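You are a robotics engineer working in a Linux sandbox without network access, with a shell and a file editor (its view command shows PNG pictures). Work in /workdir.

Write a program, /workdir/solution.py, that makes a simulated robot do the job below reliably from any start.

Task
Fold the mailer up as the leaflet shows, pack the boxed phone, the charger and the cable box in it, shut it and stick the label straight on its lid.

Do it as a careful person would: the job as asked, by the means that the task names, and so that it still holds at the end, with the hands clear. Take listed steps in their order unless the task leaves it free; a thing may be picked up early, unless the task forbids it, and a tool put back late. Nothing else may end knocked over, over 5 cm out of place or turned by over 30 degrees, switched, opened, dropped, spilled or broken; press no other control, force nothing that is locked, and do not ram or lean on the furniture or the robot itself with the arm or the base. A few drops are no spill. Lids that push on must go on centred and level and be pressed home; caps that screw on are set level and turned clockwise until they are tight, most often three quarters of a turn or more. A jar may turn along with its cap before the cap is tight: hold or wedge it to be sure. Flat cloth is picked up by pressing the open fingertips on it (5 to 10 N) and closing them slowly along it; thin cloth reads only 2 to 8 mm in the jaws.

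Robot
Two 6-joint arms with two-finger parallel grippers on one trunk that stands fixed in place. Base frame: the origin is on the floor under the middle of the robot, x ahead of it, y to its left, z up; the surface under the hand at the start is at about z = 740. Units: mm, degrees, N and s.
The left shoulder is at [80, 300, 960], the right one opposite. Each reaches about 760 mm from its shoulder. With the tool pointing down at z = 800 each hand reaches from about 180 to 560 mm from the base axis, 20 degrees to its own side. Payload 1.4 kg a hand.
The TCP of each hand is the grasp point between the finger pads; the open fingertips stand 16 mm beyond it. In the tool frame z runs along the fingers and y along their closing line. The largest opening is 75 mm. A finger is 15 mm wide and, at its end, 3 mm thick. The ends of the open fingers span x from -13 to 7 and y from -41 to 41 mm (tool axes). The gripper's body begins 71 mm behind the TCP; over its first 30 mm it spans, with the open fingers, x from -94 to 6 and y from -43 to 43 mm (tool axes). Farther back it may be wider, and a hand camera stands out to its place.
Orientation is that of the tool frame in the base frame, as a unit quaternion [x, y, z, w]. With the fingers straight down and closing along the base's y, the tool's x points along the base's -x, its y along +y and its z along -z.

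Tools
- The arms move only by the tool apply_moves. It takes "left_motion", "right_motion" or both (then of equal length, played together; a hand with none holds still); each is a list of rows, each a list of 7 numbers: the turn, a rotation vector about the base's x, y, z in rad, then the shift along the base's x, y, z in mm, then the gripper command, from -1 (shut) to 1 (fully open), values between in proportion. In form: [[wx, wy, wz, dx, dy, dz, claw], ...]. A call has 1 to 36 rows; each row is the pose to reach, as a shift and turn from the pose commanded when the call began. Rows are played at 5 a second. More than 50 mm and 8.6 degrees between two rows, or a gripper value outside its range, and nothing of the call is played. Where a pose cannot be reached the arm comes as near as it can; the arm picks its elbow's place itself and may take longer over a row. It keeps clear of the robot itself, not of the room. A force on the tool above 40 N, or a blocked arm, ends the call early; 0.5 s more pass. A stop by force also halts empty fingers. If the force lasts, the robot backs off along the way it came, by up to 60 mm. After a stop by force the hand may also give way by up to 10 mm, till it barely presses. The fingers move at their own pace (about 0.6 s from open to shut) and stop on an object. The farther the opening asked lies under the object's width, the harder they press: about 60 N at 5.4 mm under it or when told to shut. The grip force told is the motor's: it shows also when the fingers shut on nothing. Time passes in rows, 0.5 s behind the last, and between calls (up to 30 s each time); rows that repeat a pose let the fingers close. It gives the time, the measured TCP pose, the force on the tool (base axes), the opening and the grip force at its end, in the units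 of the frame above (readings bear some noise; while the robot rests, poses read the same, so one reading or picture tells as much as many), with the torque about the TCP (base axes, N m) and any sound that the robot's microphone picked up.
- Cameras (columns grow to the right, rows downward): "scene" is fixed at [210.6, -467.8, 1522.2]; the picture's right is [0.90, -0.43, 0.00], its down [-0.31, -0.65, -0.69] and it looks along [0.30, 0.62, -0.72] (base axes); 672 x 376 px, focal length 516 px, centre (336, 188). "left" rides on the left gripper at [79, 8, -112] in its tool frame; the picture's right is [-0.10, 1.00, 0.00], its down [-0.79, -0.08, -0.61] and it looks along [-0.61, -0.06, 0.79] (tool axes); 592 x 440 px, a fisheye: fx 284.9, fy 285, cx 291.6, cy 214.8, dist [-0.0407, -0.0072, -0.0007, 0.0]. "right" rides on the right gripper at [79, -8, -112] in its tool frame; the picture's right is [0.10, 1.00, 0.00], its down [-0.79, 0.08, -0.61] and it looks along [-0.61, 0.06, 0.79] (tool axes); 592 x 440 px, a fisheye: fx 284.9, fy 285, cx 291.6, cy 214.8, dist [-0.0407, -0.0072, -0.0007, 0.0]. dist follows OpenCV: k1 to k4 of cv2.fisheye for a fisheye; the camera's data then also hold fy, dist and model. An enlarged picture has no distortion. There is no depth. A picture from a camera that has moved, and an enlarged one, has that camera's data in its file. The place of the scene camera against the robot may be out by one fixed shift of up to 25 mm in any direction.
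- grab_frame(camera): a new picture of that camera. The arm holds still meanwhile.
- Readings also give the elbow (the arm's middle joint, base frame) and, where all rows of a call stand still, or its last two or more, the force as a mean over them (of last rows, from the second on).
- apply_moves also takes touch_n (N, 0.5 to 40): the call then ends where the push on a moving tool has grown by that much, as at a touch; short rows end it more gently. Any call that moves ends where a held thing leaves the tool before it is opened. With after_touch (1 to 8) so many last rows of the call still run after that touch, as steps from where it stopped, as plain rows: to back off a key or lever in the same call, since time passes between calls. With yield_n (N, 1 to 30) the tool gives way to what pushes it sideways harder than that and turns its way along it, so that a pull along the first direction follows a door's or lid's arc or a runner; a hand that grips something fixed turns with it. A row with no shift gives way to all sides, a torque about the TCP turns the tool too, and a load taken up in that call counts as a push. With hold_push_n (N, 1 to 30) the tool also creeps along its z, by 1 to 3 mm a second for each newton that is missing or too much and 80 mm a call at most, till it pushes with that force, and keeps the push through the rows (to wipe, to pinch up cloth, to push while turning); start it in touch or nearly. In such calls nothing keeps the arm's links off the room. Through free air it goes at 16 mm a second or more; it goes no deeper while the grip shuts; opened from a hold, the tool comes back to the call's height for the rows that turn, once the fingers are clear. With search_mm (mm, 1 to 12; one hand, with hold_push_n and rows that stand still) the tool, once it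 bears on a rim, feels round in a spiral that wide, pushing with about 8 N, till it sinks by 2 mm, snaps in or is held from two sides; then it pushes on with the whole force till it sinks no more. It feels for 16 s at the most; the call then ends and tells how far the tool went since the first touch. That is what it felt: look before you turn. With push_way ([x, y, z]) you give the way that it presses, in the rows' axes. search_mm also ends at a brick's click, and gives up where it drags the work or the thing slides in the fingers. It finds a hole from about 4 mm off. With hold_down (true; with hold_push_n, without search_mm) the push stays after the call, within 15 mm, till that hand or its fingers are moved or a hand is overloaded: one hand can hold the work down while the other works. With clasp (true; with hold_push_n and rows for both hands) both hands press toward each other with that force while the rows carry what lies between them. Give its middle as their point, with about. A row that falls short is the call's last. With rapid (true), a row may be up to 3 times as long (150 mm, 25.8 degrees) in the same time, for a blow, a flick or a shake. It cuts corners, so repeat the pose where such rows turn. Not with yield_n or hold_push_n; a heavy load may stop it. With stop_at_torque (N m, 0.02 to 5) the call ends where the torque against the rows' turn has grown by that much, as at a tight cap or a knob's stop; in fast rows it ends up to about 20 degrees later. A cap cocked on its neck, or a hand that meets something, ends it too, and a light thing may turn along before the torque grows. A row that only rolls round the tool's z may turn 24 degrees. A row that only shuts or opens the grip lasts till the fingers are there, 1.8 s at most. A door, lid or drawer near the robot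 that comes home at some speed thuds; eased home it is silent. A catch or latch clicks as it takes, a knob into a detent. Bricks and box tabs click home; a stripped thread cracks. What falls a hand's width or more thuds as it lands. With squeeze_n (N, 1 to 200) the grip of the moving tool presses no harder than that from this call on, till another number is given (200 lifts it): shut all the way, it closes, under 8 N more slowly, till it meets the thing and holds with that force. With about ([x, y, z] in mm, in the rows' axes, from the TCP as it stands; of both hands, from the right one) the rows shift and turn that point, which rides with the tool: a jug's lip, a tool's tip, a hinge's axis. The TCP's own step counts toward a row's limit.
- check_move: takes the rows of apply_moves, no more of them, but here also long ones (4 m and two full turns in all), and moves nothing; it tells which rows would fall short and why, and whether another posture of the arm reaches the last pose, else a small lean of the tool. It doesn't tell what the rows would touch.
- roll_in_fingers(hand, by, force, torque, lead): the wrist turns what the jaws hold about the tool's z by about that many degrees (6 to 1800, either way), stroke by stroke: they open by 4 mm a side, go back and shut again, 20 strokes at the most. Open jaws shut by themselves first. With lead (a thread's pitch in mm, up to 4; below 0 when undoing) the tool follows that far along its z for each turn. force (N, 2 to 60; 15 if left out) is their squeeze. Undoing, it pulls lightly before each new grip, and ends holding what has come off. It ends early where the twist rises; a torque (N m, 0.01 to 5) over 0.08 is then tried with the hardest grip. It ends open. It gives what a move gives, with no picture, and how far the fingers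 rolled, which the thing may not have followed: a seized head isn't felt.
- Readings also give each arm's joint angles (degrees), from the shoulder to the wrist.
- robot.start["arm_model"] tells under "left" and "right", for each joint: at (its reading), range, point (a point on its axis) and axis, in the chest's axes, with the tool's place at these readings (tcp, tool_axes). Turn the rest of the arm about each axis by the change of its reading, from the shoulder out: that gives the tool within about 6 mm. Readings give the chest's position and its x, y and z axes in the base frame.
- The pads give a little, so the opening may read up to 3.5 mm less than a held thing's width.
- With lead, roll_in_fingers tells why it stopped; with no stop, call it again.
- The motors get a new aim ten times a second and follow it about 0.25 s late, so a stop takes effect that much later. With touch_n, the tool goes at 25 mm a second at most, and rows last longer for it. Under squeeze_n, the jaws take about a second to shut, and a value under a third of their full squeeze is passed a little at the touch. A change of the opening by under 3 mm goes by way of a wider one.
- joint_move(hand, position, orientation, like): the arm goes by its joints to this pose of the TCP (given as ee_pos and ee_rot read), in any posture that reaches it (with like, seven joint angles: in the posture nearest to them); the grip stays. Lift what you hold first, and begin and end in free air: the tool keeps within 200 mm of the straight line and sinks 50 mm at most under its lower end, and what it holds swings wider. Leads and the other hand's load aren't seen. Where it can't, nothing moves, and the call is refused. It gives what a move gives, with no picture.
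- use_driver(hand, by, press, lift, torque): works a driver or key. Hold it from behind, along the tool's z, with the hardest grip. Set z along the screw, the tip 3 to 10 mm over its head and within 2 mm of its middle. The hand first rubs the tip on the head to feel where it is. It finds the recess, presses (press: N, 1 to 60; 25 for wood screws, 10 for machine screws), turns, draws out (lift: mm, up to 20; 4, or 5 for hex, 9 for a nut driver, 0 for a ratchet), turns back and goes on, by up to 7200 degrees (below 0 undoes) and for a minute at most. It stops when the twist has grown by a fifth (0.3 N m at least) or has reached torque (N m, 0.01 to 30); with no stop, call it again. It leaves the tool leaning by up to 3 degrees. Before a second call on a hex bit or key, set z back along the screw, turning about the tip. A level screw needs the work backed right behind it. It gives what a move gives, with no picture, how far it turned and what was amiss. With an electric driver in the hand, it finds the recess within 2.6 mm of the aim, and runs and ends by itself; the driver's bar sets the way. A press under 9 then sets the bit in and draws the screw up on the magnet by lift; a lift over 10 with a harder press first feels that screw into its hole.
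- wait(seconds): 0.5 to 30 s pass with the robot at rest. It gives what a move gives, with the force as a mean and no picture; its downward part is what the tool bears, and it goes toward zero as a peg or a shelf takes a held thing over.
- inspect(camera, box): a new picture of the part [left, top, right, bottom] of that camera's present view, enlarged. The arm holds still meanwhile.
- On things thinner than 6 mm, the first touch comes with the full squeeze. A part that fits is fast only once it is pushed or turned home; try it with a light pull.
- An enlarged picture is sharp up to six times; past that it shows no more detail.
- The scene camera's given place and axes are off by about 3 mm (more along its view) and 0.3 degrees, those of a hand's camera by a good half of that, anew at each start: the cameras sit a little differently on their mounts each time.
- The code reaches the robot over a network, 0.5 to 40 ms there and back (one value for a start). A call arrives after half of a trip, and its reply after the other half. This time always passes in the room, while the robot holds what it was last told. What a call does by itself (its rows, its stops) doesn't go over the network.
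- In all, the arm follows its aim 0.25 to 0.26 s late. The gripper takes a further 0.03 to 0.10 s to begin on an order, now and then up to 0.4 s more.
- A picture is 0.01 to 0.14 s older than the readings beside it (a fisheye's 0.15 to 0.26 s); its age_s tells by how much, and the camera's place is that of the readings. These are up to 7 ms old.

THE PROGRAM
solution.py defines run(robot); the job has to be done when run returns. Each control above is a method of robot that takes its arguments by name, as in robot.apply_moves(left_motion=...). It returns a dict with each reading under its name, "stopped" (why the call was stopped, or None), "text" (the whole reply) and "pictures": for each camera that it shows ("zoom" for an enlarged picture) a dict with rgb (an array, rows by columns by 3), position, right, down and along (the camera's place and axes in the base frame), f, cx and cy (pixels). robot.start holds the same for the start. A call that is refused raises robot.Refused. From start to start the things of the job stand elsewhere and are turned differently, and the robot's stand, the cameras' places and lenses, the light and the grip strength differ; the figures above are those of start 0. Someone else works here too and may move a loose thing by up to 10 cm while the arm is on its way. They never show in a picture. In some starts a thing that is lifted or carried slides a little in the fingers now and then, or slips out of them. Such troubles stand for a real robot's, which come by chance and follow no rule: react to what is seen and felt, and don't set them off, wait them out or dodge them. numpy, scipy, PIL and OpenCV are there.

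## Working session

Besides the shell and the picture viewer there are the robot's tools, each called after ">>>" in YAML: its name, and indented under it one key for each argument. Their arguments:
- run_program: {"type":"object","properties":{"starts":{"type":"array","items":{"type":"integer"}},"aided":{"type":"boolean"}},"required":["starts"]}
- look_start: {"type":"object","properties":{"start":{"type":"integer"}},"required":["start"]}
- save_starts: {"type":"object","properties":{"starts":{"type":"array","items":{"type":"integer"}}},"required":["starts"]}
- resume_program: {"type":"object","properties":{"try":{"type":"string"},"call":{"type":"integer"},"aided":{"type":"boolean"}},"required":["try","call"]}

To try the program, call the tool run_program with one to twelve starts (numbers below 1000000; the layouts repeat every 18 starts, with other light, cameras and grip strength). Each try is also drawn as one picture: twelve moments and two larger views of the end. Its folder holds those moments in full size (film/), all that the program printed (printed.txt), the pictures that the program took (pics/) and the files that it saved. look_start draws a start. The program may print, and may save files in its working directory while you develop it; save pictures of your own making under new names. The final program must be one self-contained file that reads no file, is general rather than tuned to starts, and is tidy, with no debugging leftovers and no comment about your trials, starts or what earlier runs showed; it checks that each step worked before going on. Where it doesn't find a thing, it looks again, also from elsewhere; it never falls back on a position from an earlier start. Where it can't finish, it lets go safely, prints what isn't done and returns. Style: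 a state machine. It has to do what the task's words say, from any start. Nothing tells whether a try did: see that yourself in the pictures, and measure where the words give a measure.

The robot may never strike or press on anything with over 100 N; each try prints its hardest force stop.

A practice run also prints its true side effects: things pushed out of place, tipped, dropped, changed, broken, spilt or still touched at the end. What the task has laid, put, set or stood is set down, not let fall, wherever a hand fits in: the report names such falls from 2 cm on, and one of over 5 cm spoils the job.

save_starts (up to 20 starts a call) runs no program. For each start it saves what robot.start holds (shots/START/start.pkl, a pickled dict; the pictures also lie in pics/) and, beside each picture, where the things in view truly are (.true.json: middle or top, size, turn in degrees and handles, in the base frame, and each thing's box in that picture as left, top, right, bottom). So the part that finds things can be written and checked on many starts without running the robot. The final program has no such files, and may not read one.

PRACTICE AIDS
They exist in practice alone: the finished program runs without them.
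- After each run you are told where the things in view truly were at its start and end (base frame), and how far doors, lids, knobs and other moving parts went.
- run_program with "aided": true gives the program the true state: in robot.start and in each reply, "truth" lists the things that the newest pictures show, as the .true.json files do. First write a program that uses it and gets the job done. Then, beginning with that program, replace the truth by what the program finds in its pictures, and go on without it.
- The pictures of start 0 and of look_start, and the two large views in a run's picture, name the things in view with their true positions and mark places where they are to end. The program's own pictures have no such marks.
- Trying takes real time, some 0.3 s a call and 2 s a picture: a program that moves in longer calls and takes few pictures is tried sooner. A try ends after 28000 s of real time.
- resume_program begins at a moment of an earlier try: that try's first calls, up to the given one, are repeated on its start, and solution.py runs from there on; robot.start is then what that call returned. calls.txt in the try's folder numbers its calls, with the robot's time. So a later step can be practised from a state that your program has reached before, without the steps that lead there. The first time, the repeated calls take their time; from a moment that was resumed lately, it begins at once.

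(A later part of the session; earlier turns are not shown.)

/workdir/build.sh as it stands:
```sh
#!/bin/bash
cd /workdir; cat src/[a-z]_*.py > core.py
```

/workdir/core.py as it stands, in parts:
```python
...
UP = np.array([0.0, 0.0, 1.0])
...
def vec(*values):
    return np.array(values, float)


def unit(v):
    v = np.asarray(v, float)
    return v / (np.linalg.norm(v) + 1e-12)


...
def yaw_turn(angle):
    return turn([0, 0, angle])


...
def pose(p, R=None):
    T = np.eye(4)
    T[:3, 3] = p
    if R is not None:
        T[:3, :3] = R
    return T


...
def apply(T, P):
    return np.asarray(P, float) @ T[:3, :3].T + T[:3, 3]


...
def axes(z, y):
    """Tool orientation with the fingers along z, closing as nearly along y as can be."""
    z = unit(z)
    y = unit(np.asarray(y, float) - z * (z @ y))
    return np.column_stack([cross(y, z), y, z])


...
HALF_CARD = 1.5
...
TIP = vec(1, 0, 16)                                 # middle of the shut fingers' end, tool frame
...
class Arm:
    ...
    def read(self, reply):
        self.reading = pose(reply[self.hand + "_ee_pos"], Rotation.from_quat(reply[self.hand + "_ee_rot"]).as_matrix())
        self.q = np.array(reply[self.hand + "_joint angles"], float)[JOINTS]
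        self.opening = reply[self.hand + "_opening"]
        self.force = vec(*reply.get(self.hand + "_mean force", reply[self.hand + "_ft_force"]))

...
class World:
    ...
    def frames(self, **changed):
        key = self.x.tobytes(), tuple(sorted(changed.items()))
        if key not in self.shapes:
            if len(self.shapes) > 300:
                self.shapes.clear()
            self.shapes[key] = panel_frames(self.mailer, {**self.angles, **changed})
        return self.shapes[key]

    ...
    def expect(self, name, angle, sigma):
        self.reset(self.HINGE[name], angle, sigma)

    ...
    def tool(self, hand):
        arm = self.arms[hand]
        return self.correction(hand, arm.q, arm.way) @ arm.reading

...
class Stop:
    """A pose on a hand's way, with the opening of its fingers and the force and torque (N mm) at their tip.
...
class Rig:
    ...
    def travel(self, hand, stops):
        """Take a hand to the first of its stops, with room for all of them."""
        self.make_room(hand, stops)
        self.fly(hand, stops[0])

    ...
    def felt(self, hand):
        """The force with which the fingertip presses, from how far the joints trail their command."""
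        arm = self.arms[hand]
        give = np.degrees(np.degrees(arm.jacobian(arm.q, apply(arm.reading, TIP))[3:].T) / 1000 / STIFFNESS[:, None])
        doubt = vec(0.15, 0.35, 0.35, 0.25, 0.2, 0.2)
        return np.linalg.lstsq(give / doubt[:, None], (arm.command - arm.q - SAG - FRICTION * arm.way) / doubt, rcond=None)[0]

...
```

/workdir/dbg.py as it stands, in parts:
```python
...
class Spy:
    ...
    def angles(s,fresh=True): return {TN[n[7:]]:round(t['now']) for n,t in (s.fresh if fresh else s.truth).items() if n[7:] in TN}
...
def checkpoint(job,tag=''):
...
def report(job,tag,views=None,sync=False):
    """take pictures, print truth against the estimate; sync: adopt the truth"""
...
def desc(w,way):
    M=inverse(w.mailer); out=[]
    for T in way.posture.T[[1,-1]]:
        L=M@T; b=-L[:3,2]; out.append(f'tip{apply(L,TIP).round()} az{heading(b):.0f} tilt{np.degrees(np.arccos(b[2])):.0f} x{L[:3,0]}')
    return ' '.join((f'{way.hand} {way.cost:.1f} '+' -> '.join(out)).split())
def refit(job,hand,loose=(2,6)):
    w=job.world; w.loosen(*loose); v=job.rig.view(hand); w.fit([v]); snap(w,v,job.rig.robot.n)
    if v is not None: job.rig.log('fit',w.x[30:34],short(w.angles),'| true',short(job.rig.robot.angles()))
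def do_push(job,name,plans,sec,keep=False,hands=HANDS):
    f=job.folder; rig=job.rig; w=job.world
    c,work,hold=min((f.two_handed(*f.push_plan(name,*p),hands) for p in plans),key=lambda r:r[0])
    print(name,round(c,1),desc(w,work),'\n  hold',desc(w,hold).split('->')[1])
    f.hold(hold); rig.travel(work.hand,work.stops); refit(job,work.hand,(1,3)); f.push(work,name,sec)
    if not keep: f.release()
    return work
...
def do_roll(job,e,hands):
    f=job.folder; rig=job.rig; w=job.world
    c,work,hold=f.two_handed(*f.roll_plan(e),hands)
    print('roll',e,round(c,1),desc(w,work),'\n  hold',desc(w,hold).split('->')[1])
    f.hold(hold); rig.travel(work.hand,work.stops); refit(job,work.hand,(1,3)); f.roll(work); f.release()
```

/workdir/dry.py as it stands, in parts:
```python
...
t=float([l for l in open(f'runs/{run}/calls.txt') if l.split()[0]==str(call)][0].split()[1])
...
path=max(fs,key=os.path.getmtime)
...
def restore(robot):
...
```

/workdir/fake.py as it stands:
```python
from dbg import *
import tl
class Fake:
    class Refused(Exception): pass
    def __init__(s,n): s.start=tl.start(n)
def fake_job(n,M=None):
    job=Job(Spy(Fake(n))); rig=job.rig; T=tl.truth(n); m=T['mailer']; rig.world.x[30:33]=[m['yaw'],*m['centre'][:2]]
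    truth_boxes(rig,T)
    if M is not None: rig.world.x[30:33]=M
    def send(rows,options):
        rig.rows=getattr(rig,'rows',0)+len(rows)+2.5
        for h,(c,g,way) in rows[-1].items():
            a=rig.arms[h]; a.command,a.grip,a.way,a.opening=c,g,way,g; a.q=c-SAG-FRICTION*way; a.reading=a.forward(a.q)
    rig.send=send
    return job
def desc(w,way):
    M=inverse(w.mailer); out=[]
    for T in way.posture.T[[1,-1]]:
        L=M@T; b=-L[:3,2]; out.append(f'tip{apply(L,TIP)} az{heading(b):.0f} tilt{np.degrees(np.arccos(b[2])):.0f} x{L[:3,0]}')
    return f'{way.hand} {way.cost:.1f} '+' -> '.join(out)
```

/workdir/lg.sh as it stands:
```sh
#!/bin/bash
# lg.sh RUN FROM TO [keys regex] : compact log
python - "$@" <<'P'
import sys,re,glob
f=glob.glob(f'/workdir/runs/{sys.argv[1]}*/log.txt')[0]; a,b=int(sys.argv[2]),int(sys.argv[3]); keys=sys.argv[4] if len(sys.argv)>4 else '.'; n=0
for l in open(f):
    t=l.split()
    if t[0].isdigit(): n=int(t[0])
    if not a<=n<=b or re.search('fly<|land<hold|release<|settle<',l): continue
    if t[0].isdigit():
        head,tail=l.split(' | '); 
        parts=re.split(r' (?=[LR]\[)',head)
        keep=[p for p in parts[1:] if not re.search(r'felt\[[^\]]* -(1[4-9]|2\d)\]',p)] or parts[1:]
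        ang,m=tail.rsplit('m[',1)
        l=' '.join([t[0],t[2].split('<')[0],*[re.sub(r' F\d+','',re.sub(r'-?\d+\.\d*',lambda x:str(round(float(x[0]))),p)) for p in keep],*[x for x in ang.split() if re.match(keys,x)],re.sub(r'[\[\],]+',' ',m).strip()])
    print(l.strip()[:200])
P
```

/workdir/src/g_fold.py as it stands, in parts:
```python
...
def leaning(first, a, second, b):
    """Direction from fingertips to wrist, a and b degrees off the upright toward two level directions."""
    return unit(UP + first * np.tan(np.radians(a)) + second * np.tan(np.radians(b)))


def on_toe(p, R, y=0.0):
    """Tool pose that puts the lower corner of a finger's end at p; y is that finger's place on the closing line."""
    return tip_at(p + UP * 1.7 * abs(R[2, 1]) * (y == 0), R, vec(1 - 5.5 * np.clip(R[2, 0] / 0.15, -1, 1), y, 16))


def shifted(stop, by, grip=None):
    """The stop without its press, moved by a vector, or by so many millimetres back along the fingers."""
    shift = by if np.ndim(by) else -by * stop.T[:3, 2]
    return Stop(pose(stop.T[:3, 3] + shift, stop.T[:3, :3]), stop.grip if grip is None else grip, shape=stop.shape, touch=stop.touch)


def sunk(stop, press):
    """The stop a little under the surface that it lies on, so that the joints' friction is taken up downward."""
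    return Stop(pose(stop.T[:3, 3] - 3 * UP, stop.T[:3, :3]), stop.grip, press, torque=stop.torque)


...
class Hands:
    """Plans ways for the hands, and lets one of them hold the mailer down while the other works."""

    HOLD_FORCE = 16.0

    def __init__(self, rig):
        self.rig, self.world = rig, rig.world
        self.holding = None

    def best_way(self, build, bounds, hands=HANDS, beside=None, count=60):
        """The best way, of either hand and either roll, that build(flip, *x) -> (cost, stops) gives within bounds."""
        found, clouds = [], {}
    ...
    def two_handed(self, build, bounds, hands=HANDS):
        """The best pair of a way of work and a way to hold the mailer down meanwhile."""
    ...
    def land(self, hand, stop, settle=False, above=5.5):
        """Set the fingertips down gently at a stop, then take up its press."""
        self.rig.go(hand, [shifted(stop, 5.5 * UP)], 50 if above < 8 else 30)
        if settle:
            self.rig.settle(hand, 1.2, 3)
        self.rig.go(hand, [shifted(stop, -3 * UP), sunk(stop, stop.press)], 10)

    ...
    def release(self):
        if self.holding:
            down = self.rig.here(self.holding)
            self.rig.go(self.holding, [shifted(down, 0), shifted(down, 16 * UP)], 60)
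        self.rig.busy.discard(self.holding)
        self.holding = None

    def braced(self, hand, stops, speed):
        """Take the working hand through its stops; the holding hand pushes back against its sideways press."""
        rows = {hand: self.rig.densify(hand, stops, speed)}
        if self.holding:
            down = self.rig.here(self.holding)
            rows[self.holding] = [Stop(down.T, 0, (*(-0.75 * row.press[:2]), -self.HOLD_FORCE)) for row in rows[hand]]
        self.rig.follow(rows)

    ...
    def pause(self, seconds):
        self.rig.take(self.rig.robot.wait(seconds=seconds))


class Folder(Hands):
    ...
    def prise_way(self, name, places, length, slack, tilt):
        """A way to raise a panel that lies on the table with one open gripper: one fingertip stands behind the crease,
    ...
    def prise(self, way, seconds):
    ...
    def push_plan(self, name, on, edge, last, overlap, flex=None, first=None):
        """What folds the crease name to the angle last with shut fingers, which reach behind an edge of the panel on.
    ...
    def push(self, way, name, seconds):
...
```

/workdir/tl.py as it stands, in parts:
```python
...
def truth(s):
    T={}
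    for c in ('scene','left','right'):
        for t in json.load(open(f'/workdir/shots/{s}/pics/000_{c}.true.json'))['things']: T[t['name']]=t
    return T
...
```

>>> resume_program:
  try: "052_start10"
  call: 177
  aided: true

```text
start 10: the program ran to its end; ended at 563 s after 90 calls; force stops 0; side effects: none; picture: runs/053_start10/film.png
truly, at the start (base frame, mm): mailer middle [359.0, -2.0, 741.0], turned -91.0 degrees; boxed phone middle [293.0, 288.0, 750.0], turned -84.0 degrees; mailer inside top [363.0, -2.0, 743.0], turned -91.0 degrees; charger middle [450.0, 286.0, 753.0], turned 91.0 degrees; cable box middle [505.0, 185.0, 749.0], turned 11.0 degrees; label middle [465.0, -295.0, 815.0], turned -103.0 degrees; mailer right outer wall middle [357.0, -128.0, 741.0], turned to -0.0 degrees (shut 90.0, open 0.0); mailer left inner wall middle [363.0, 190.0, 741.0], turned to 0.0 degrees (shut 90.0, open 0.0); mailer right front ear middle [272.0, -118.0, 741.0], turned to -0.0 degrees (shut 90.0, open 0.0); mailer right wall top middle [357.0, -160.0, 741.0], turned to 0.0 degrees (shut 90.0, open 0.0); mailer left wall top middle [362.0, 157.0, 741.0], turned to 0.0 degrees (shut 90.0, open 0.0); mailer front wall middle [273.0, 0.0, 741.0], turned to 0.0 degrees (shut 90.0, open 0.0); mailer right inner wall middle [356.0, -193.0, 741.0], turned to 0.0 degrees (shut 90.0, open 0.0); mailer left outer wall middle [362.0, 124.0, 741.0], turned to -0.0 degrees (shut 90.0, open 0.0); mailer left front ear middle [276.0, 118.0, 741.0], turned to -0.0 degrees (shut 90.0, open 0.0); mailer right back ear middle [443.0, -121.0, 741.0], turned to 0.0 degrees (shut 90.0, open 0.0)
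truly, at the end (base frame, mm): mailer middle [370.0, -4.0, 741.0], turned -93.0 degrees; boxed phone middle [293.0, 288.0, 750.0], turned -84.0 degrees; mailer inside top [374.0, -4.0, 743.0], turned -93.0 degrees; charger middle [450.0, 286.0, 753.0], turned 91.0 degrees; cable box middle [505.0, 185.0, 749.0], turned 11.0 degrees; label middle [465.0, -295.0, 815.0], turned -103.0 degrees; mailer front wall middle [308.0, -1.0, 770.0], turned to 79.7 degrees (shut 90.0, open 0.0); mailer right inner wall middle [361.0, -194.0, 742.0], turned to 0.2 degrees (shut 90.0, open 0.0); mailer left front ear middle [337.0, 90.0, 774.0], turned to 93.0 degrees (shut 90.0, open 0.0); mailer right wall top middle [363.0, -162.0, 742.0], turned to -0.0 degrees (shut 90.0, open 0.0); mailer back wall middle [434.0, -7.0, 771.0], turned to 77.8 degrees (shut 90.0, open 0.0); mailer left back ear middle [413.0, 85.0, 774.0], turned to 94.7 degrees (shut 90.0, open 0.0); mailer right outer wall middle [364.0, -129.0, 742.0], turned to 0.0 degrees (shut 90.0, open 0.0); mailer left outer wall middle [377.0, 122.0, 742.0], turned to 0.1 degrees (shut 90.0, open 0.0); mailer right front ear middle [328.0, -96.0, 774.0], turned to 87.6 degrees (shut 90.0, open 0.0); mailer right back ear middle [405.0, -98.0, 774.0], turned to 91.2 degrees (shut 90.0, open 0.0)
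truly, parts that move: mailer right outer wall turns from 90 (shut) to 0 (open) degrees: -0 at the start, -0 to 1 on the way, 0 at the end; mailer left inner wall turns from 90 (shut) to 0 (open) degrees: 0 at the start, -0.1 to 1.8 on the way, 0.4 at the end; mailer right front ear turns from 90 (shut) to 0 (open) degrees: -0 at the start, -7.2 to 149 on the way, 87.6 at the end; mailer right wall top turns from 90 (shut) to 0 (open) degrees: 0 at the start, -0.1 to 1.2 on the way, -0 at the end; mailer left wall top turns from 90 (shut) to 0 (open) degrees: 0 at the start, -0.2 to 2 on the way, 0.3 at the end; mailer front wall turns from 90 (shut) to 0 (open) degrees: 0 at the start, 0 to 134.3 on the way, 79.7 at the end; mailer right inner wall turns from 90 (shut) to 0 (open) degrees: 0 at the start, -0.1 to 1.1 on the way, 0.2 at the end; mailer left outer wall turns from 90 (shut) to 0 (open) degrees: -0 at the start, -0 to 1.8 on the way, 0.1 at the end
front 0.4 left 0.2 tip[-30. -87. 38.] az-126 tilt29 x[-1. 0. -0.3] -> tip[-31. -60. 43.] az-126 tilt29 x[-1. 0. -0.3] 
  hold  tip[50. 8. 3.] az35 tilt16 x[ 0.9 -0.4 -0.2]
back 3.4 left 3.3 tip[-98. 94. 26.] az-142 tilt55 x[ 0.4 -0.9 -0.3] -> tip[-89. 70. 33.] az-142 tilt55 x[ 0.4 -0.9 -0.3] 
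  hold  tip[ -2. -26. 3.] az-76 tilt13 x[-0.3 -0.9 -0.2]
nudge #203 true: front=80 beL=95 back=78 feL=93 feR=88 beR=91 [370, -4, 741, -93, 0] L[-119.3   64.2   50.9] R[ -6.6 -23.9  15.9]
  mailer moved [-93.5 368.6  -9.9]
outerL 0.2 left 0.2 tip[-227. -6. -2.] az177 tilt14 x[ 0. -1. 0.] -> tip[-97. -6. 106.] az177 tilt14 x[ 0. -1. 0.] 
  hold  tip[ 36. -12. 2.] az-108 tilt7 x[-0.9 -0.5 -0.1]
the fingers slid over the card's edge
outerR 3.6 right 3.6 tip[229. -14. -2.] az-54 tilt17 x[ 0. -1. -0.2] -> tip[ 97. -11. 107.] az-54 tilt17 x[ 0. -1. -0.2] 
  hold  tip[-21. -22. 2.] az-120 tilt8 x[ 0.7 -0.8 -0. ]
the fingers slid over the card's edge
```

```bash
cd /workdir && ./lg.sh 053 178 250 'front|back|outer|top|inner'
```

```text
fit [-93.7 369.   -6.6 738.8] front=71 back=65 lid=-17 flap=2 feR=88 beR=91 feL=93 beL=95 | true beR=91 feR=88 front=71 back=65 feL=93 lid=-18
183 push L[-30 -76 40] e[0 0 0] felt[0 0 0] front=72 back=65 370  -4 -93  0
184 braced L[-30 -59 44] e[1 1 0] felt[0 2 0] front=92 back=65 370  -4 -93  0
185 braced L[-30 -59 44] e[1 1 0] felt[0 2 0] front=92 back=65 370  -4 -93  0
187 braced L[-43 -92 81] e[1 2 2] felt[0 0 0] back=65 front=80 370  -4 -93  0
fit [-93.5 368.6  -9.9 738.9] front=72 back=64 lid=-18 feR=88 beR=91 feL=93 beL=95 | true front=80 beL=95 feL=93 back=65 feR=88 beR=91
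195 push L[-91 88 28] e[0 0 2] felt[0 0 -1] front=80 back=65 370  -4 -93  0
196 braced L[-90 76 29] e[0 -3 -1] felt[1 -2 0] front=80 back=78 370  -4 -93  0
197 braced L[-90 66 30] e[-1 -4 -3] felt[3 -4 0] front=80 back=92 370  -4 -93  0
198 braced L[-90 66 30 ] e[-1 -4 -3] felt[2 -4 0] front=80 back=92 370  -4 -93  0
200 braced L[-119 65 51 ] e[0 0 -1] felt[-1 -1 1] front=80 back=78 370  -4 -93  0
fit [-93.8 367.9  -8.7 738.9] front=81 back=77 lid=-18 flap=2 feR=88 beR=91 feL=93 beL=95 | true feR=88 front=80 beR=91 back=78 feL=93
209 land L[-227 -6 2] e[0 0 0] felt[0 0 0] front=80 back=78 370  -4 -93  0
210 land L[-226 -4 0] e[1 1 5] felt[0 0 -4] front=80 back=78 370  -4 -93  0
211 braced L[-220 -4 0] e[2 2 5] felt[7 0 -5] front=80 back=78 370  -4 -93  0
212 braced L[-220 -3 2] e[2 3 2] felt[6 0 -3] front=80 back=78 370  -4 -93  0
213 braced L[-220 -3 6] e[2 3 1] felt[6 0 -2] innerL=2 front=80 topL=2 back=78 370  -4 -93  0
214 braced L[-186 -6 28] e[33 0 7] felt[0 1 1] front=80 back=78 370  -4 -93  0
215 braced L[-223 -3 24] e[4 2 2] felt[-1 0 -2] front=80 back=78 370  -4 -93  0
216 land L[-227 -7 2] e[0 -2 -1] felt[0 0 0] front=80 back=78 370  -4 -93  0
220 land L[-226 0 0] e[1 6 5] felt[0 0 -4] front=80 back=78 370  -3 -93  0
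221 braced L[-220 0 0] e[2 5 5] felt[7 -1 -5] front=80 back=78 370  -3 -93  0
222 braced L[-220 1 3] e[2 6 3] felt[6 0 -3] front=80 back=78 outerL=2 370  -3 -93  0
223 braced L[-220 1 5] e[2 6 1] felt[6 0 -1] front=80 topL=2 back=78 outerL=2 370  -4 -93  0
224 braced L[-188 -6 28] e[32 0 7 ] felt[0 0 1] front=80 back=78 370  -4 -93  0
225 braced L[-222 -3 26] e[5 3 3] felt[-1 0 -2] front=80 back=78 370  -3 -93  0
226 land L[-227 -7 2] e[0 -1 0] felt[0 0 0] front=80 back=78 370  -3 -93  0
227 land L[-227 -4 0] e[0 1 5] felt[1 0 -4] front=80 back=78 370  -3 -93  0
228 braced L[-219 -4 0] e[3 2 6] felt[6 0 -4] front=80 back=78 370  -3 -93  0
229 braced L[-219 -3 2] e[3 3 2] felt[6 0 -2] front=80 back=78 370  -3 -93  0
230 braced L[-219 -3 6] e[3 3 1 ] felt[6 0 -1] front=80 back=78 outerL=2 370  -3 -93  0
231 braced L[-191 -6 26 ] e[29 0 5] felt[1 1 2] front=80 back=78 370  -3 -93  0
232 braced L[-227 -6 23] e[0 0 1 ] felt[0 0 -1] front=80 back=78 370  -3 -93  0
233 release R[39 -9 16] e[1 2 1] felt[0 0 -1] front=80 back=78 370  -3 -93  0
fit [-93.2 370.2  -9.4 738.9] front=81 back=77 lid=-18 flap=2 feR=88 beR=91 feL=93 beL=95 | true front=80 feL=93 back=78 beL=95 feR=88 beR=91
240 land R[228 -13 5] e[0 1 1] felt[0 0 -1] front=80 back=78 370  -3 -93  0
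241 land R[229 -18 -2] e[1 -4 3] felt[-1 1 -6] front=80 back=78 370  -3 -93  0
242 braced R[219 -17 -1 ] e[-5 -3 3] felt[-6 1 -5] front=80 back=78 370  -3 -93  0
243 braced R[218 -14 0] e[-5 -1 2] felt[-6 1 -1] front=80 back=78 370  -3 -93  0
244 braced R[218 -14 4] e[-6 -1 1] felt[-6 1 0] front=80 back=78 370  -3 -93  0
245 braced R[196 -13 29] e[-26 1 7] felt[-2 0 0] front=80 back=78 370  -3 -93  0
246 braced R[226 -16 23] e[-3 -3 0] felt[1 0 0] front=80 back=78 370  -3 -93  0
247 land R[229 -18 3 ] e[0 -4 -1] felt[0 0 0] front=80 back=78 370  -3 -93  0
```

```bash
cd /workdir
python - <<'E'
p='src/g_fold.py'; s=open(p).read()
s+='''
    def lift_plan(self, end, last=34.0, force=12.0):
        """What raises a flat side: the fingertips press along the card against its cut edge and take it up by friction."""
        world, s = self.world, 1 if end == "R" else -1
        names = tuple(name + end for name in ("outer", "top", "inner"))

        def build(flip, v, lean, aside):
            M = world.mailer
            out = s * M[:3, 0]
            R = axes(-leaning(out, lean, M[:3, 1], aside), flip * out)
            stops = []
            for angle in (0, 2, 5, 9, 14, 20, 27, last):
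                shape = dict(zip(names, (angle, 0.55 * min(angle, 16), 0.5 * min(angle, 16))))
                F = world.frames(**shape)[names[2]]
                press = -s * F[:3, 0] * force + F[:3, 2] * min(angle, 16) / 16 * 0.4
                stops.append(Stop(on_toe(apply(F, (218.8 * s, v, -HALF_CARD)) + 2.5 * out, R), 0, press, shape, names))
            ready = shifted(stops[0], 4 * out)
            return (v / 12) ** 2 + ((lean - 8) / 4) ** 2 + (aside / 10) ** 2, [shifted(ready, 35), ready] + stops
        return build, [(-10, 10), (3, 12), (-15, 15)]

    def lift(self, way, seconds):
        rig, hand = self.rig, way.hand
        above, ready, first, *stops = way.build()
        ready.press = -1.5 * UP
        self.land(hand, ready, settle=True)
        level = UP * (apply(self.world.tool(hand), TIP) - apply(first.T, TIP))[2]
        self.braced(hand, [sunk(first, first.press + ready.press)], 12)
        self.braced(hand, [Stop(shifted(first, level + 0.5 * UP).T, 0, first.press)], 4)
        for k, stop in enumerate(stops):
            self.braced(hand, [stop], 8 + 4 * k)
            if rig.felt(hand) @ unit(stop.press) < 4:
                self.braced(hand, [shifted(stop, 10 * UP)], 60)
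                return False
        self.pause(seconds)
        self.braced(hand, [stops[-3], Stop(stops[-4].T, 0, stops[-4].press / 3)], 40)
        self.braced(hand, [shifted(stops[-4], -12 * unit(first.press)), shifted(stops[-4], 30 * UP - 12 * unit(first.press))], 60)
        return True
'''
s=s.replace("HOLD_FORCE = 16.0","HOLD_FORCE = 18.0")
open(p,'w').write(s)
E
./build.sh; cat > solution.py <<'E'
import sys; sys.path.insert(0,'/workdir')
from dbg import *
def run(robot):
    job,resumed=restore(robot); rig=job.rig; w=rig.world; f=job.folder; robot=rig.robot
    do_push(job,'front',[('front',((-60,-116.3),(-20,-116.3)),91,16)],0.5,hands=['left'],keep=True)
    do_push(job,'back',[('back',((-93,90),(-93,108)),91,14)],0.5,hands=['left'])
    w.expect('front',80,1); w.expect('back',78,1); checkpoint(job,'nudged')
    c,work,hold=f.two_handed(*f.lift_plan('L'),['left']); print(c,desc(w,work),desc(w,hold))
    f.hold(hold); rig.travel('left',work.stops); refit(job,'left',(1,3)); ok=f.lift(work,3); print('lift',ok)
    report(job,'liftL',('left',),sync=True)
    if ok:
        do_push(job,'outerL',[('innerL',((-218.8,-14),(-218.8,14)),86,16,{'topL':7,'innerL':6})],0.5,hands=['left']); report(job,'outerL',('left',),sync=True)
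        do_roll(job,'L',['left']); report(job,'rollL',('scene','left'),sync=True)
    f.release()
    for tilt in (18,32):
        way=f.prise_way('innerR',[(-8,8)],56.7,7,tilt); print(desc(w,way)); rig.travel(way.hand,way.stops); refit(job,way.hand,(1,3)); f.prise(way,3)
        w.expect('innerR',tilt/2.2,3); report(job,'prise',(way.hand,),sync=True)
    checkpoint(job,'prised')
    if w.angles['innerR']+w.angles['topR']>8:
        del rig.boxes['feeder']; t=robot.truth['label']; L=pose([*t['centre'][:2],780],yaw_turn(t['yaw'])); rig.boxes['feeder']=L@pose((0,29,0)),vec(60,71,40)
        c,work,hold=f.two_handed(*f.push_plan('outerR','innerR',((218.8,-50),(218.8,14)),86,16,{'topR':10,'innerR':10}),['right'])
        if work:
            print(c,desc(w,work)); f.hold(hold); rig.travel('right',work.stops); refit(job,'right',(1,3)); f.push(work,'outerR',0.5); report(job,'outerR',('right',),sync=True)
            do_roll(job,'R',['right']); report(job,'rollR',('scene','right'),sync=True)
    checkpoint(job,'sides')
E
time python dry.py 052_start10 177
```

```text
front 0.3 left 0.2 tip[-30. -87. 38.] az-126 tilt29 x[-1. 0. -0.3] -> tip[-31. -60. 43.] az-126 tilt29 x[-1. 0. -0.3] 
  hold  tip[55. 9. 2.] az29 tilt12 x[ 0.9 -0.4 -0.1]
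back 3.3 left 3.2 tip[-98. 93. 25.] az-143 tilt55 x[ 0.5 -0.8 -0.1] -> tip[-88. 70. 32.] az-143 tilt55 x[ 0.5 -0.8 -0.1] 
  hold  tip[ -2. -26. 3.] az-76 tilt13 x[-0.3 -0.9 -0.2]
0.009060768572935763 left 0.0 tip[-225. -1. -1.] az-179 tilt8 x[-0. -1. -0.] -> tip[-190. -1. 81.] az-179 tilt8 x[-0. -1. -0.] right 0.0 tip[ 73. -19. 2.] az-114 tilt3 x[ 0.9 -0.4 0. ] -> tip[ 73. -19. 2.] az-114 tilt3 x[ 0.9 -0.4 0. ]
lift True
liftL
outerL 0.2 left 0.2 tip[-227. 1. -2.] az-177 tilt15 x[ 0. -1. -0.] -> tip[-97. 2. 106.] az-177 tilt15 x[ 0. -1. -0.] 
  hold  tip[ 57. -30. 2.] az-108 tilt4 x[ 0.1 -1. -0.1]
outerL
roll L 0.2 left 0.0 tip[-197. 5. 71.] az-90 tilt15 x[-0. -1. -0.3] -> tip[-93. -16. 81.] az-90 tilt15 x[-0. -1. -0.3] 
  hold  tip[ 35. -36. 2.] az-11 tilt19 x[ 0.1 -1. -0.1]
rollL
right 1.4 tip[190. -3. 1.] az-81 tilt15 x[-0. -1. -0.3] -> tip[185. -3. 12.] az-135 tilt21 x[ 0.1 -1. -0.2]
prise
right 4.5 tip[190. 9. 2.] az-83 tilt19 x[-0. -0.9 -0.3] -> tip[182. 9. 20.] az-146 tilt34 x[ 0.2 -0.9 -0.3]
prise
1.8539741610806695 right 1.9 tip[229. -8. 1.] az-41 tilt25 x[-0.3 -0.9 -0.2] -> tip[ 81. -8. 103.] az-41 tilt25 x[-0.3 -0.9 -0.2]
outerR
roll R 0.9 right 0.0 tip[186. 5. 79.] az-90 tilt15 x[ 0. -1. -0.3] -> tip[ 93. -16. 81.] az-90 tilt15 x[ 0. -1. -0.3] 
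  hold  tip[-44. 22. 5.] az-145 tilt33 x[-0.9 0. -0.5]
rollR
dry ok 16.331443541
real	0m16.272s
user	0m16.258s
sys	0m0.132s
```

>>> resume_program:
  try: "052_start10"
  call: 177
  aided: true

```text
start 10: the program ran to its end; ended at 592 s after 110 calls; force stops 0; side effects: wm box right inner is still touched; picture: runs/054_start10/film.png
truly, at the start (base frame, mm): mailer middle [359.0, -2.0, 741.0], turned -91.0 degrees; boxed phone middle [293.0, 288.0, 750.0], turned -84.0 degrees; mailer inside top [363.0, -2.0, 743.0], turned -91.0 degrees; charger middle [450.0, 286.0, 753.0], turned 91.0 degrees; cable box middle [505.0, 185.0, 749.0], turned 11.0 degrees; label middle [465.0, -295.0, 815.0], turned -103.0 degrees; mailer right outer wall middle [357.0, -128.0, 741.0], turned to -0.0 degrees (shut 90.0, open 0.0); mailer left inner wall middle [363.0, 190.0, 741.0], turned to 0.0 degrees (shut 90.0, open 0.0); mailer right front ear middle [272.0, -118.0, 741.0], turned to -0.0 degrees (shut 90.0, open 0.0); mailer right wall top middle [357.0, -160.0, 741.0], turned to 0.0 degrees (shut 90.0, open 0.0); mailer left wall top middle [362.0, 157.0, 741.0], turned to 0.0 degrees (shut 90.0, open 0.0); mailer front wall middle [273.0, 0.0, 741.0], turned to 0.0 degrees (shut 90.0, open 0.0); mailer right inner wall middle [356.0, -193.0, 741.0], turned to 0.0 degrees (shut 90.0, open 0.0); mailer left outer wall middle [362.0, 124.0, 741.0], turned to -0.0 degrees (shut 90.0, open 0.0); mailer left front ear middle [276.0, 118.0, 741.0], turned to -0.0 degrees (shut 90.0, open 0.0); mailer right back ear middle [443.0, -121.0, 741.0], turned to 0.0 degrees (shut 90.0, open 0.0)
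truly, at the end (base frame, mm): mailer middle [378.0, 1.0, 741.0], turned -90.0 degrees; boxed phone middle [293.0, 288.0, 750.0], turned -84.0 degrees; mailer inside top [382.0, 1.0, 743.0], turned -90.0 degrees; charger middle [450.0, 286.0, 753.0], turned 91.0 degrees; label middle [465.0, -295.0, 815.0], turned -103.0 degrees; mailer right inner wall middle [378.0, -97.0, 811.0], turned to 82.5 degrees (shut 90.0, open 0.0); mailer front wall middle [316.0, 1.0, 770.0], turned to 79.8 degrees (shut 90.0, open 0.0); mailer right wall top middle [378.0, -123.0, 797.0], turned to 14.6 degrees (shut 90.0, open 0.0); mailer right front ear middle [341.0, -92.0, 774.0], turned to 87.8 degrees (shut 90.0, open 0.0); mailer right outer wall middle [378.0, -109.0, 768.0], turned to 62.1 degrees (shut 90.0, open 0.0); mailer back wall middle [442.0, 1.0, 771.0], turned to 77.9 degrees (shut 90.0, open 0.0); mailer right back ear middle [417.0, -93.0, 774.0], turned to 87.7 degrees (shut 90.0, open 0.0); mailer left front ear middle [341.0, 93.0, 774.0], turned to 92.7 degrees (shut 90.0, open 0.0); mailer left back ear middle [417.0, 92.0, 774.0], turned to 94.5 degrees (shut 90.0, open 0.0); mailer right lid wing middle [478.0, -105.0, 848.0], turned to -0.8 degrees (shut 90.0, open 0.0); mailer left outer wall middle [379.0, 127.0, 742.0], turned to 0.3 degrees (shut 90.0, open 0.0)
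truly, parts that move: mailer right outer wall turns from 90 (shut) to 0 (open) degrees: -0 at the start, -0.1 to 94.3 on the way, 62.1 at the end; mailer left inner wall turns from 90 (shut) to 0 (open) degrees: 0 at the start, -0.4 to 7 on the way, -0.3 at the end; mailer right front ear turns from 90 (shut) to 0 (open) degrees: -0 at the start, -0 to 115.5 on the way, 87.8 at the end; mailer right wall top turns from 90 (shut) to 0 (open) degrees: 0 at the start, -5.8 to 33.8 on the way, 14.6 at the end; mailer left wall top turns from 90 (shut) to 0 (open) degrees: 0 at the start, -0.5 to 6.9 on the way, -0.2 at the end; mailer front wall turns from 90 (shut) to 0 (open) degrees: 0 at the start, 0 to 89.6 on the way, 79.8 at the end; mailer right inner wall turns from 90 (shut) to 0 (open) degrees: 0 at the start, -0.1 to 128.2 on the way, 82.5 at the end; mailer left outer wall turns from 90 (shut) to 0 (open) degrees: -0 at the start, -0 to 0.9 on the way, 0.3 at the end
front 0.3 left 0.2 tip[-30. -87. 38.] az-126 tilt29 x[-1. 0. -0.3] -> tip[-31. -60. 43.] az-126 tilt29 x[-1. 0. -0.3] 
  hold  tip[55. 9. 2.] az29 tilt12 x[ 0.9 -0.4 -0.1]
back 3.4 left 3.3 tip[-99. 93. 26.] az-141 tilt51 x[ 0.8 -0.5 0.4] -> tip[-90. 70. 34.] az-141 tilt51 x[ 0.8 -0.5 0.4] 
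  hold  tip[ 1. -32. 2.] az-49 tilt14 x[-0.4 -0.9 -0.1]
== CK nudged call 203 t=449 cpu=4
0.009056401504059397 left 0.0 tip[-225. -1. -1.] az-179 tilt8 x[-0. -1. -0.] -> tip[-190. -1. 81.] az-179 tilt8 x[-0. -1. -0.] right 0.0 tip[ 73. -19. 2.] az-114 tilt3 x[ 0.9 -0.4 -0. ] -> tip[ 73. -19. 2.] az-114 tilt3 x[ 0.9 -0.4 -0. ]
lift False
liftL #217 true: feR=88 beR=91 front=80 back=77 [370, -4, 741, -93, 0] L[-211.4   -0.7   37.6] R[ 75.9 -16.9  -0.1]
right 1.7 tip[190. -3. 1.] az-82 tilt17 x[-0. -1. -0.3] -> tip[185. -3. 12.] az-131 tilt23 x[ 0.1 -1. -0.3]
prise #232 true: innerR=5 feR=88 beR=88 beL=95 feL=93 [378, 2, 742, -90, 0] L[-217.2    3.9   40.4] R[180.4  -6.   33. ]
  mailer moved [-91.3 375.3 -12. ]
right 4.9 tip[190. 4. 1.] az-81 tilt16 x[-0. -1. -0.3] -> tip[182. 4. 19.] az-151 tilt33 x[ 0.1 -1. -0.2]
prise #246 true: innerR=14 feR=88 beR=88 beL=94 feL=93 [378, 2, 742, -90, 0] L[-208.9    6.4   42. ] R[178.    0.4  35.5]
  mailer moved [-90.3 378.6  -3. ]
== CK prised call 247 t=526 cpu=8
4.347086730854209 right 4.3 tip[233. -7. 1.] az-60 tilt22 x[ 0.3 -0.9 -0.4] -> tip[ 82. -7. 103.] az-60 tilt22 x[ 0.3 -0.9 -0.4]
outerR #262 true: feL=93 front=80 innerR=20 beL=94 back=74 outerR=42 feR=88 beR=88 [378, 2, 741, -90, 0] L[-40.6 -15.8   1.2] R[210.5 -17.8  93.4]
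roll R 0.5 right 0.0 tip[189. 5. 76.] az-90 tilt15 x[ 0. -1. -0.3] -> tip[ 93. -16. 81.] az-90 tilt15 x[ 0. -1. -0.3] 
  hold  tip[ 9. -15. 3.] az-162 tilt33 x[ 0. -1. -0.2]
rollR #286 true: innerR=83 front=80 topR=15 feR=88 outerR=62 back=78 beR=88 feL=93 beL=94 [378, 1, 741, -90, 0] L[  9.4 -15.5  18.5] R[ 92.2 -14.8  83. ]
  mailer moved [-91.7 378.   -6.3]
== CK sides call 287 t=592 cpu=13
```

```bash
cd /workdir && ./lg.sh 054 204 400 'outer|top|inner' | grep -v "^fit" | cut -c1-110
```

```text
209 land L[-226 0 4] e[-1 1 0] felt[0 0 0] 370  -4 -93  0
210 land L[-226 4 0] e[-1 5 4] felt[0 0 -4] 370  -4 -93  0
211 braced L[-216 4 0] e[6 5 4] felt[11 0 -4] 370  -4 -93  0
212 braced L[-215 6 2] e[6 6 1] felt[11 -1 -1] 370  -4 -93  0
213 braced L[-215 6 5] e[6 6 0] felt[11 0 -1] innerL=3 topL=3 370  -4 -93  0
214 braced L[-214 6 14] e[6 6 -1 ] felt[10 -1 -1] innerL=7 topL=7 370  -4 -93  0
215 braced L[-170 -2 33] e[48 -1 5] felt[1 1 2] 370  -4 -93  0
216 braced L[-211 -1 38] e[6 0 0 ] felt[-1 0 2] 370  -4 -93  0
218 release R[77 -14 14] e[0 0 0] felt[0 0 0] 370  -4 -93  0
221 land R[189 -2 9] e[-2 1 2] felt[0 0 -1] o73/0 377  -8 -89  0
225 land R[193 -8 -2] e[2 -5 0] felt[1 2 -19] o73/0 377  -8 -89  0
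226 prise R[196 -7 0] e[9 -4 -1] felt[0 1 -19] o52/7 innerR=4 377  -10 -89  0
227 prise R[193 -7 9] e[8 -4 -3 ] felt[2 1 -17] o48/12 innerR=20 377  -10 -89  0
229 prise R[198 -9 5] e[12 -7 -2] felt[2 1 -21] o48/12 innerR=13 377  -10 -89  0
230 prise R[193 -8 8] e[6 -5 1] felt[0 0 -1] o72/0 innerR=5 378  2 -90  0
231 prise R[180 -6 33 ] e[-4 4 2] felt[0 0 -2] o72/0 innerR=5 378  2 -90  0
235 land R[189 5 8] e[-2 0 2] felt[0 0 -2] o72/0 innerR=5 378  2 -90  0
239 land R[193 -1 -2] e[3 -5 0] felt[1 2 -20] o72/0 innerR=5 378  2 -90  0
240 prise R[195 0 0] e[8 -4 -1] felt[0 1 -19] o54/11 innerR=8 378  0 -90  0
241 prise R[186 -2 15] e[4 -6 -4] felt[1 1 -18] o52/9 innerR=39 378  0 -90  0
243 prise R[194 -3 8] e[8 -7 -3] felt[3 1 -19] o52/17 innerR=25 topR=-2 378  0 -90  0
244 prise R[200 -1 14] e[15 -5 3] felt[-2 0 -2] o72/0 innerR=12 378  0 -90  0
245 prise R[178 0 36] e[-2 3 2] felt[0 0 -1] o72/0 innerR=14 378  2 -90  0
253 push R[223 -7 3] e[0 0 1] felt[0 1 -2] innerR=14 378  2 -90  0
254 braced R[200 -3 51] e[-3 3 3] felt[-2 0 0] innerR=32 topR=9 outerR=11 378  2 -90  0
255 braced R[177 -2 75] e[-3 3 2] felt[-1 0 0] innerR=39 topR=13 outerR=22 378  2 -90  0
256 braced R[148 -2 95 ] e[-2 4 3] felt[-1 0 -1] innerR=39 topR=12 outerR=40 378  2 -90  0
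257 braced R[112 -2 105] e[-3 4 2] felt[-1 0 -1] innerR=36 topR=10 outerR=62 378  2 -90  0
258 braced R[82 -6 104] e[-1 0 1] felt[-1 0 -1] innerR=32 topR=8 outerR=82 378  2 -90  0
259 braced R[81 -7 104] e[-2 0 1] felt[-1 0 -1] innerR=32 topR=8 outerR=83 378  2 -90  0
261 braced R[210 -18 93] e[-1 3 3] felt[0 0 -2] innerR=20 outerR=42 378  2 -90  0
269 roll R[177 4 77] e[0 -1 1] felt[0 1 -1] innerR=20 outerR=42 378  2 -90  0
270 braced R[111 3 102] e[-5 3 2] felt[0 0 0] innerR=26 topR=4 outerR=69 378  2 -90  0
271 braced R[76 4 105 ] e[-13 4 3] felt[-1 0 -1] innerR=26 topR=4 outerR=88 378  2 -90  0
272 braced R[72 3 95 ] e[-17 3 2 ] felt[-1 0 -2] o40/0 innerR=43 topR=13 outerR=91 378  2 -90  0
273 braced R[74 2 80] e[-17 2 0] felt[0 0 -2] o66/0 innerR=62 topR=15 outerR=91 378  2 -90  0
274 braced R[77 0 61] e[-12 0 -3] felt[1 -1 -2] o72/0 topR=13 innerR=86 outerR=90 378  2 -90  0
275 braced R[70 0 51] e[-12 0 1] felt[1 0 -4] o55/0 innerR=100 topR=10 outerR=91 378  2 -90  0
276 braced R[67 0 49] e[-12 0 12] felt[0 2 -9] o43/26 innerR=111 outerR=94 378  2 -90  0
277 braced L[3 -17 0] e[-3 0 0] felt[1 0 -19] R[70 0 48] e[-14 1 22] felt[-1 4 -14] o38/58 innerR=117 topR=-6 
278 braced L[3 -18 0] e[-3 0 -1] felt[0 0 -19] R[73 1 48] e[-20 1 27] felt[0 5 -15] o35/50 topR=-6 innerR=118 
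279 roll L[3 -18 0] e[-3 0 -1] felt[0 0 -19] R[74 0 48] e[-19 0 27] felt[0 5 -16] o33/26 topR=-4 innerR=120 ou
280 roll L[2 -18 -1] e[-4 -1 -1 ] felt[0 0 -19] R[80 -1 44] e[-13 0 22] felt[-1 4 -21] o26/0 topR=6 innerR=128
281 roll R[83 1 32] e[-10 1 10] felt[1 2 -6] o19/23 innerR=124 topR=34 outerR=90 378  2 -90  0
282 roll R[83 3 27] e[-10 3 5] felt[1 1 -2] o36/0 innerR=124 outerR=90 topR=26 378  2 -90  0
283 roll R[92 -13 82] e[-2 3 1] felt[0 0 0] o36/0 innerR=82 topR=15 outerR=63 378  2 -90  0
```

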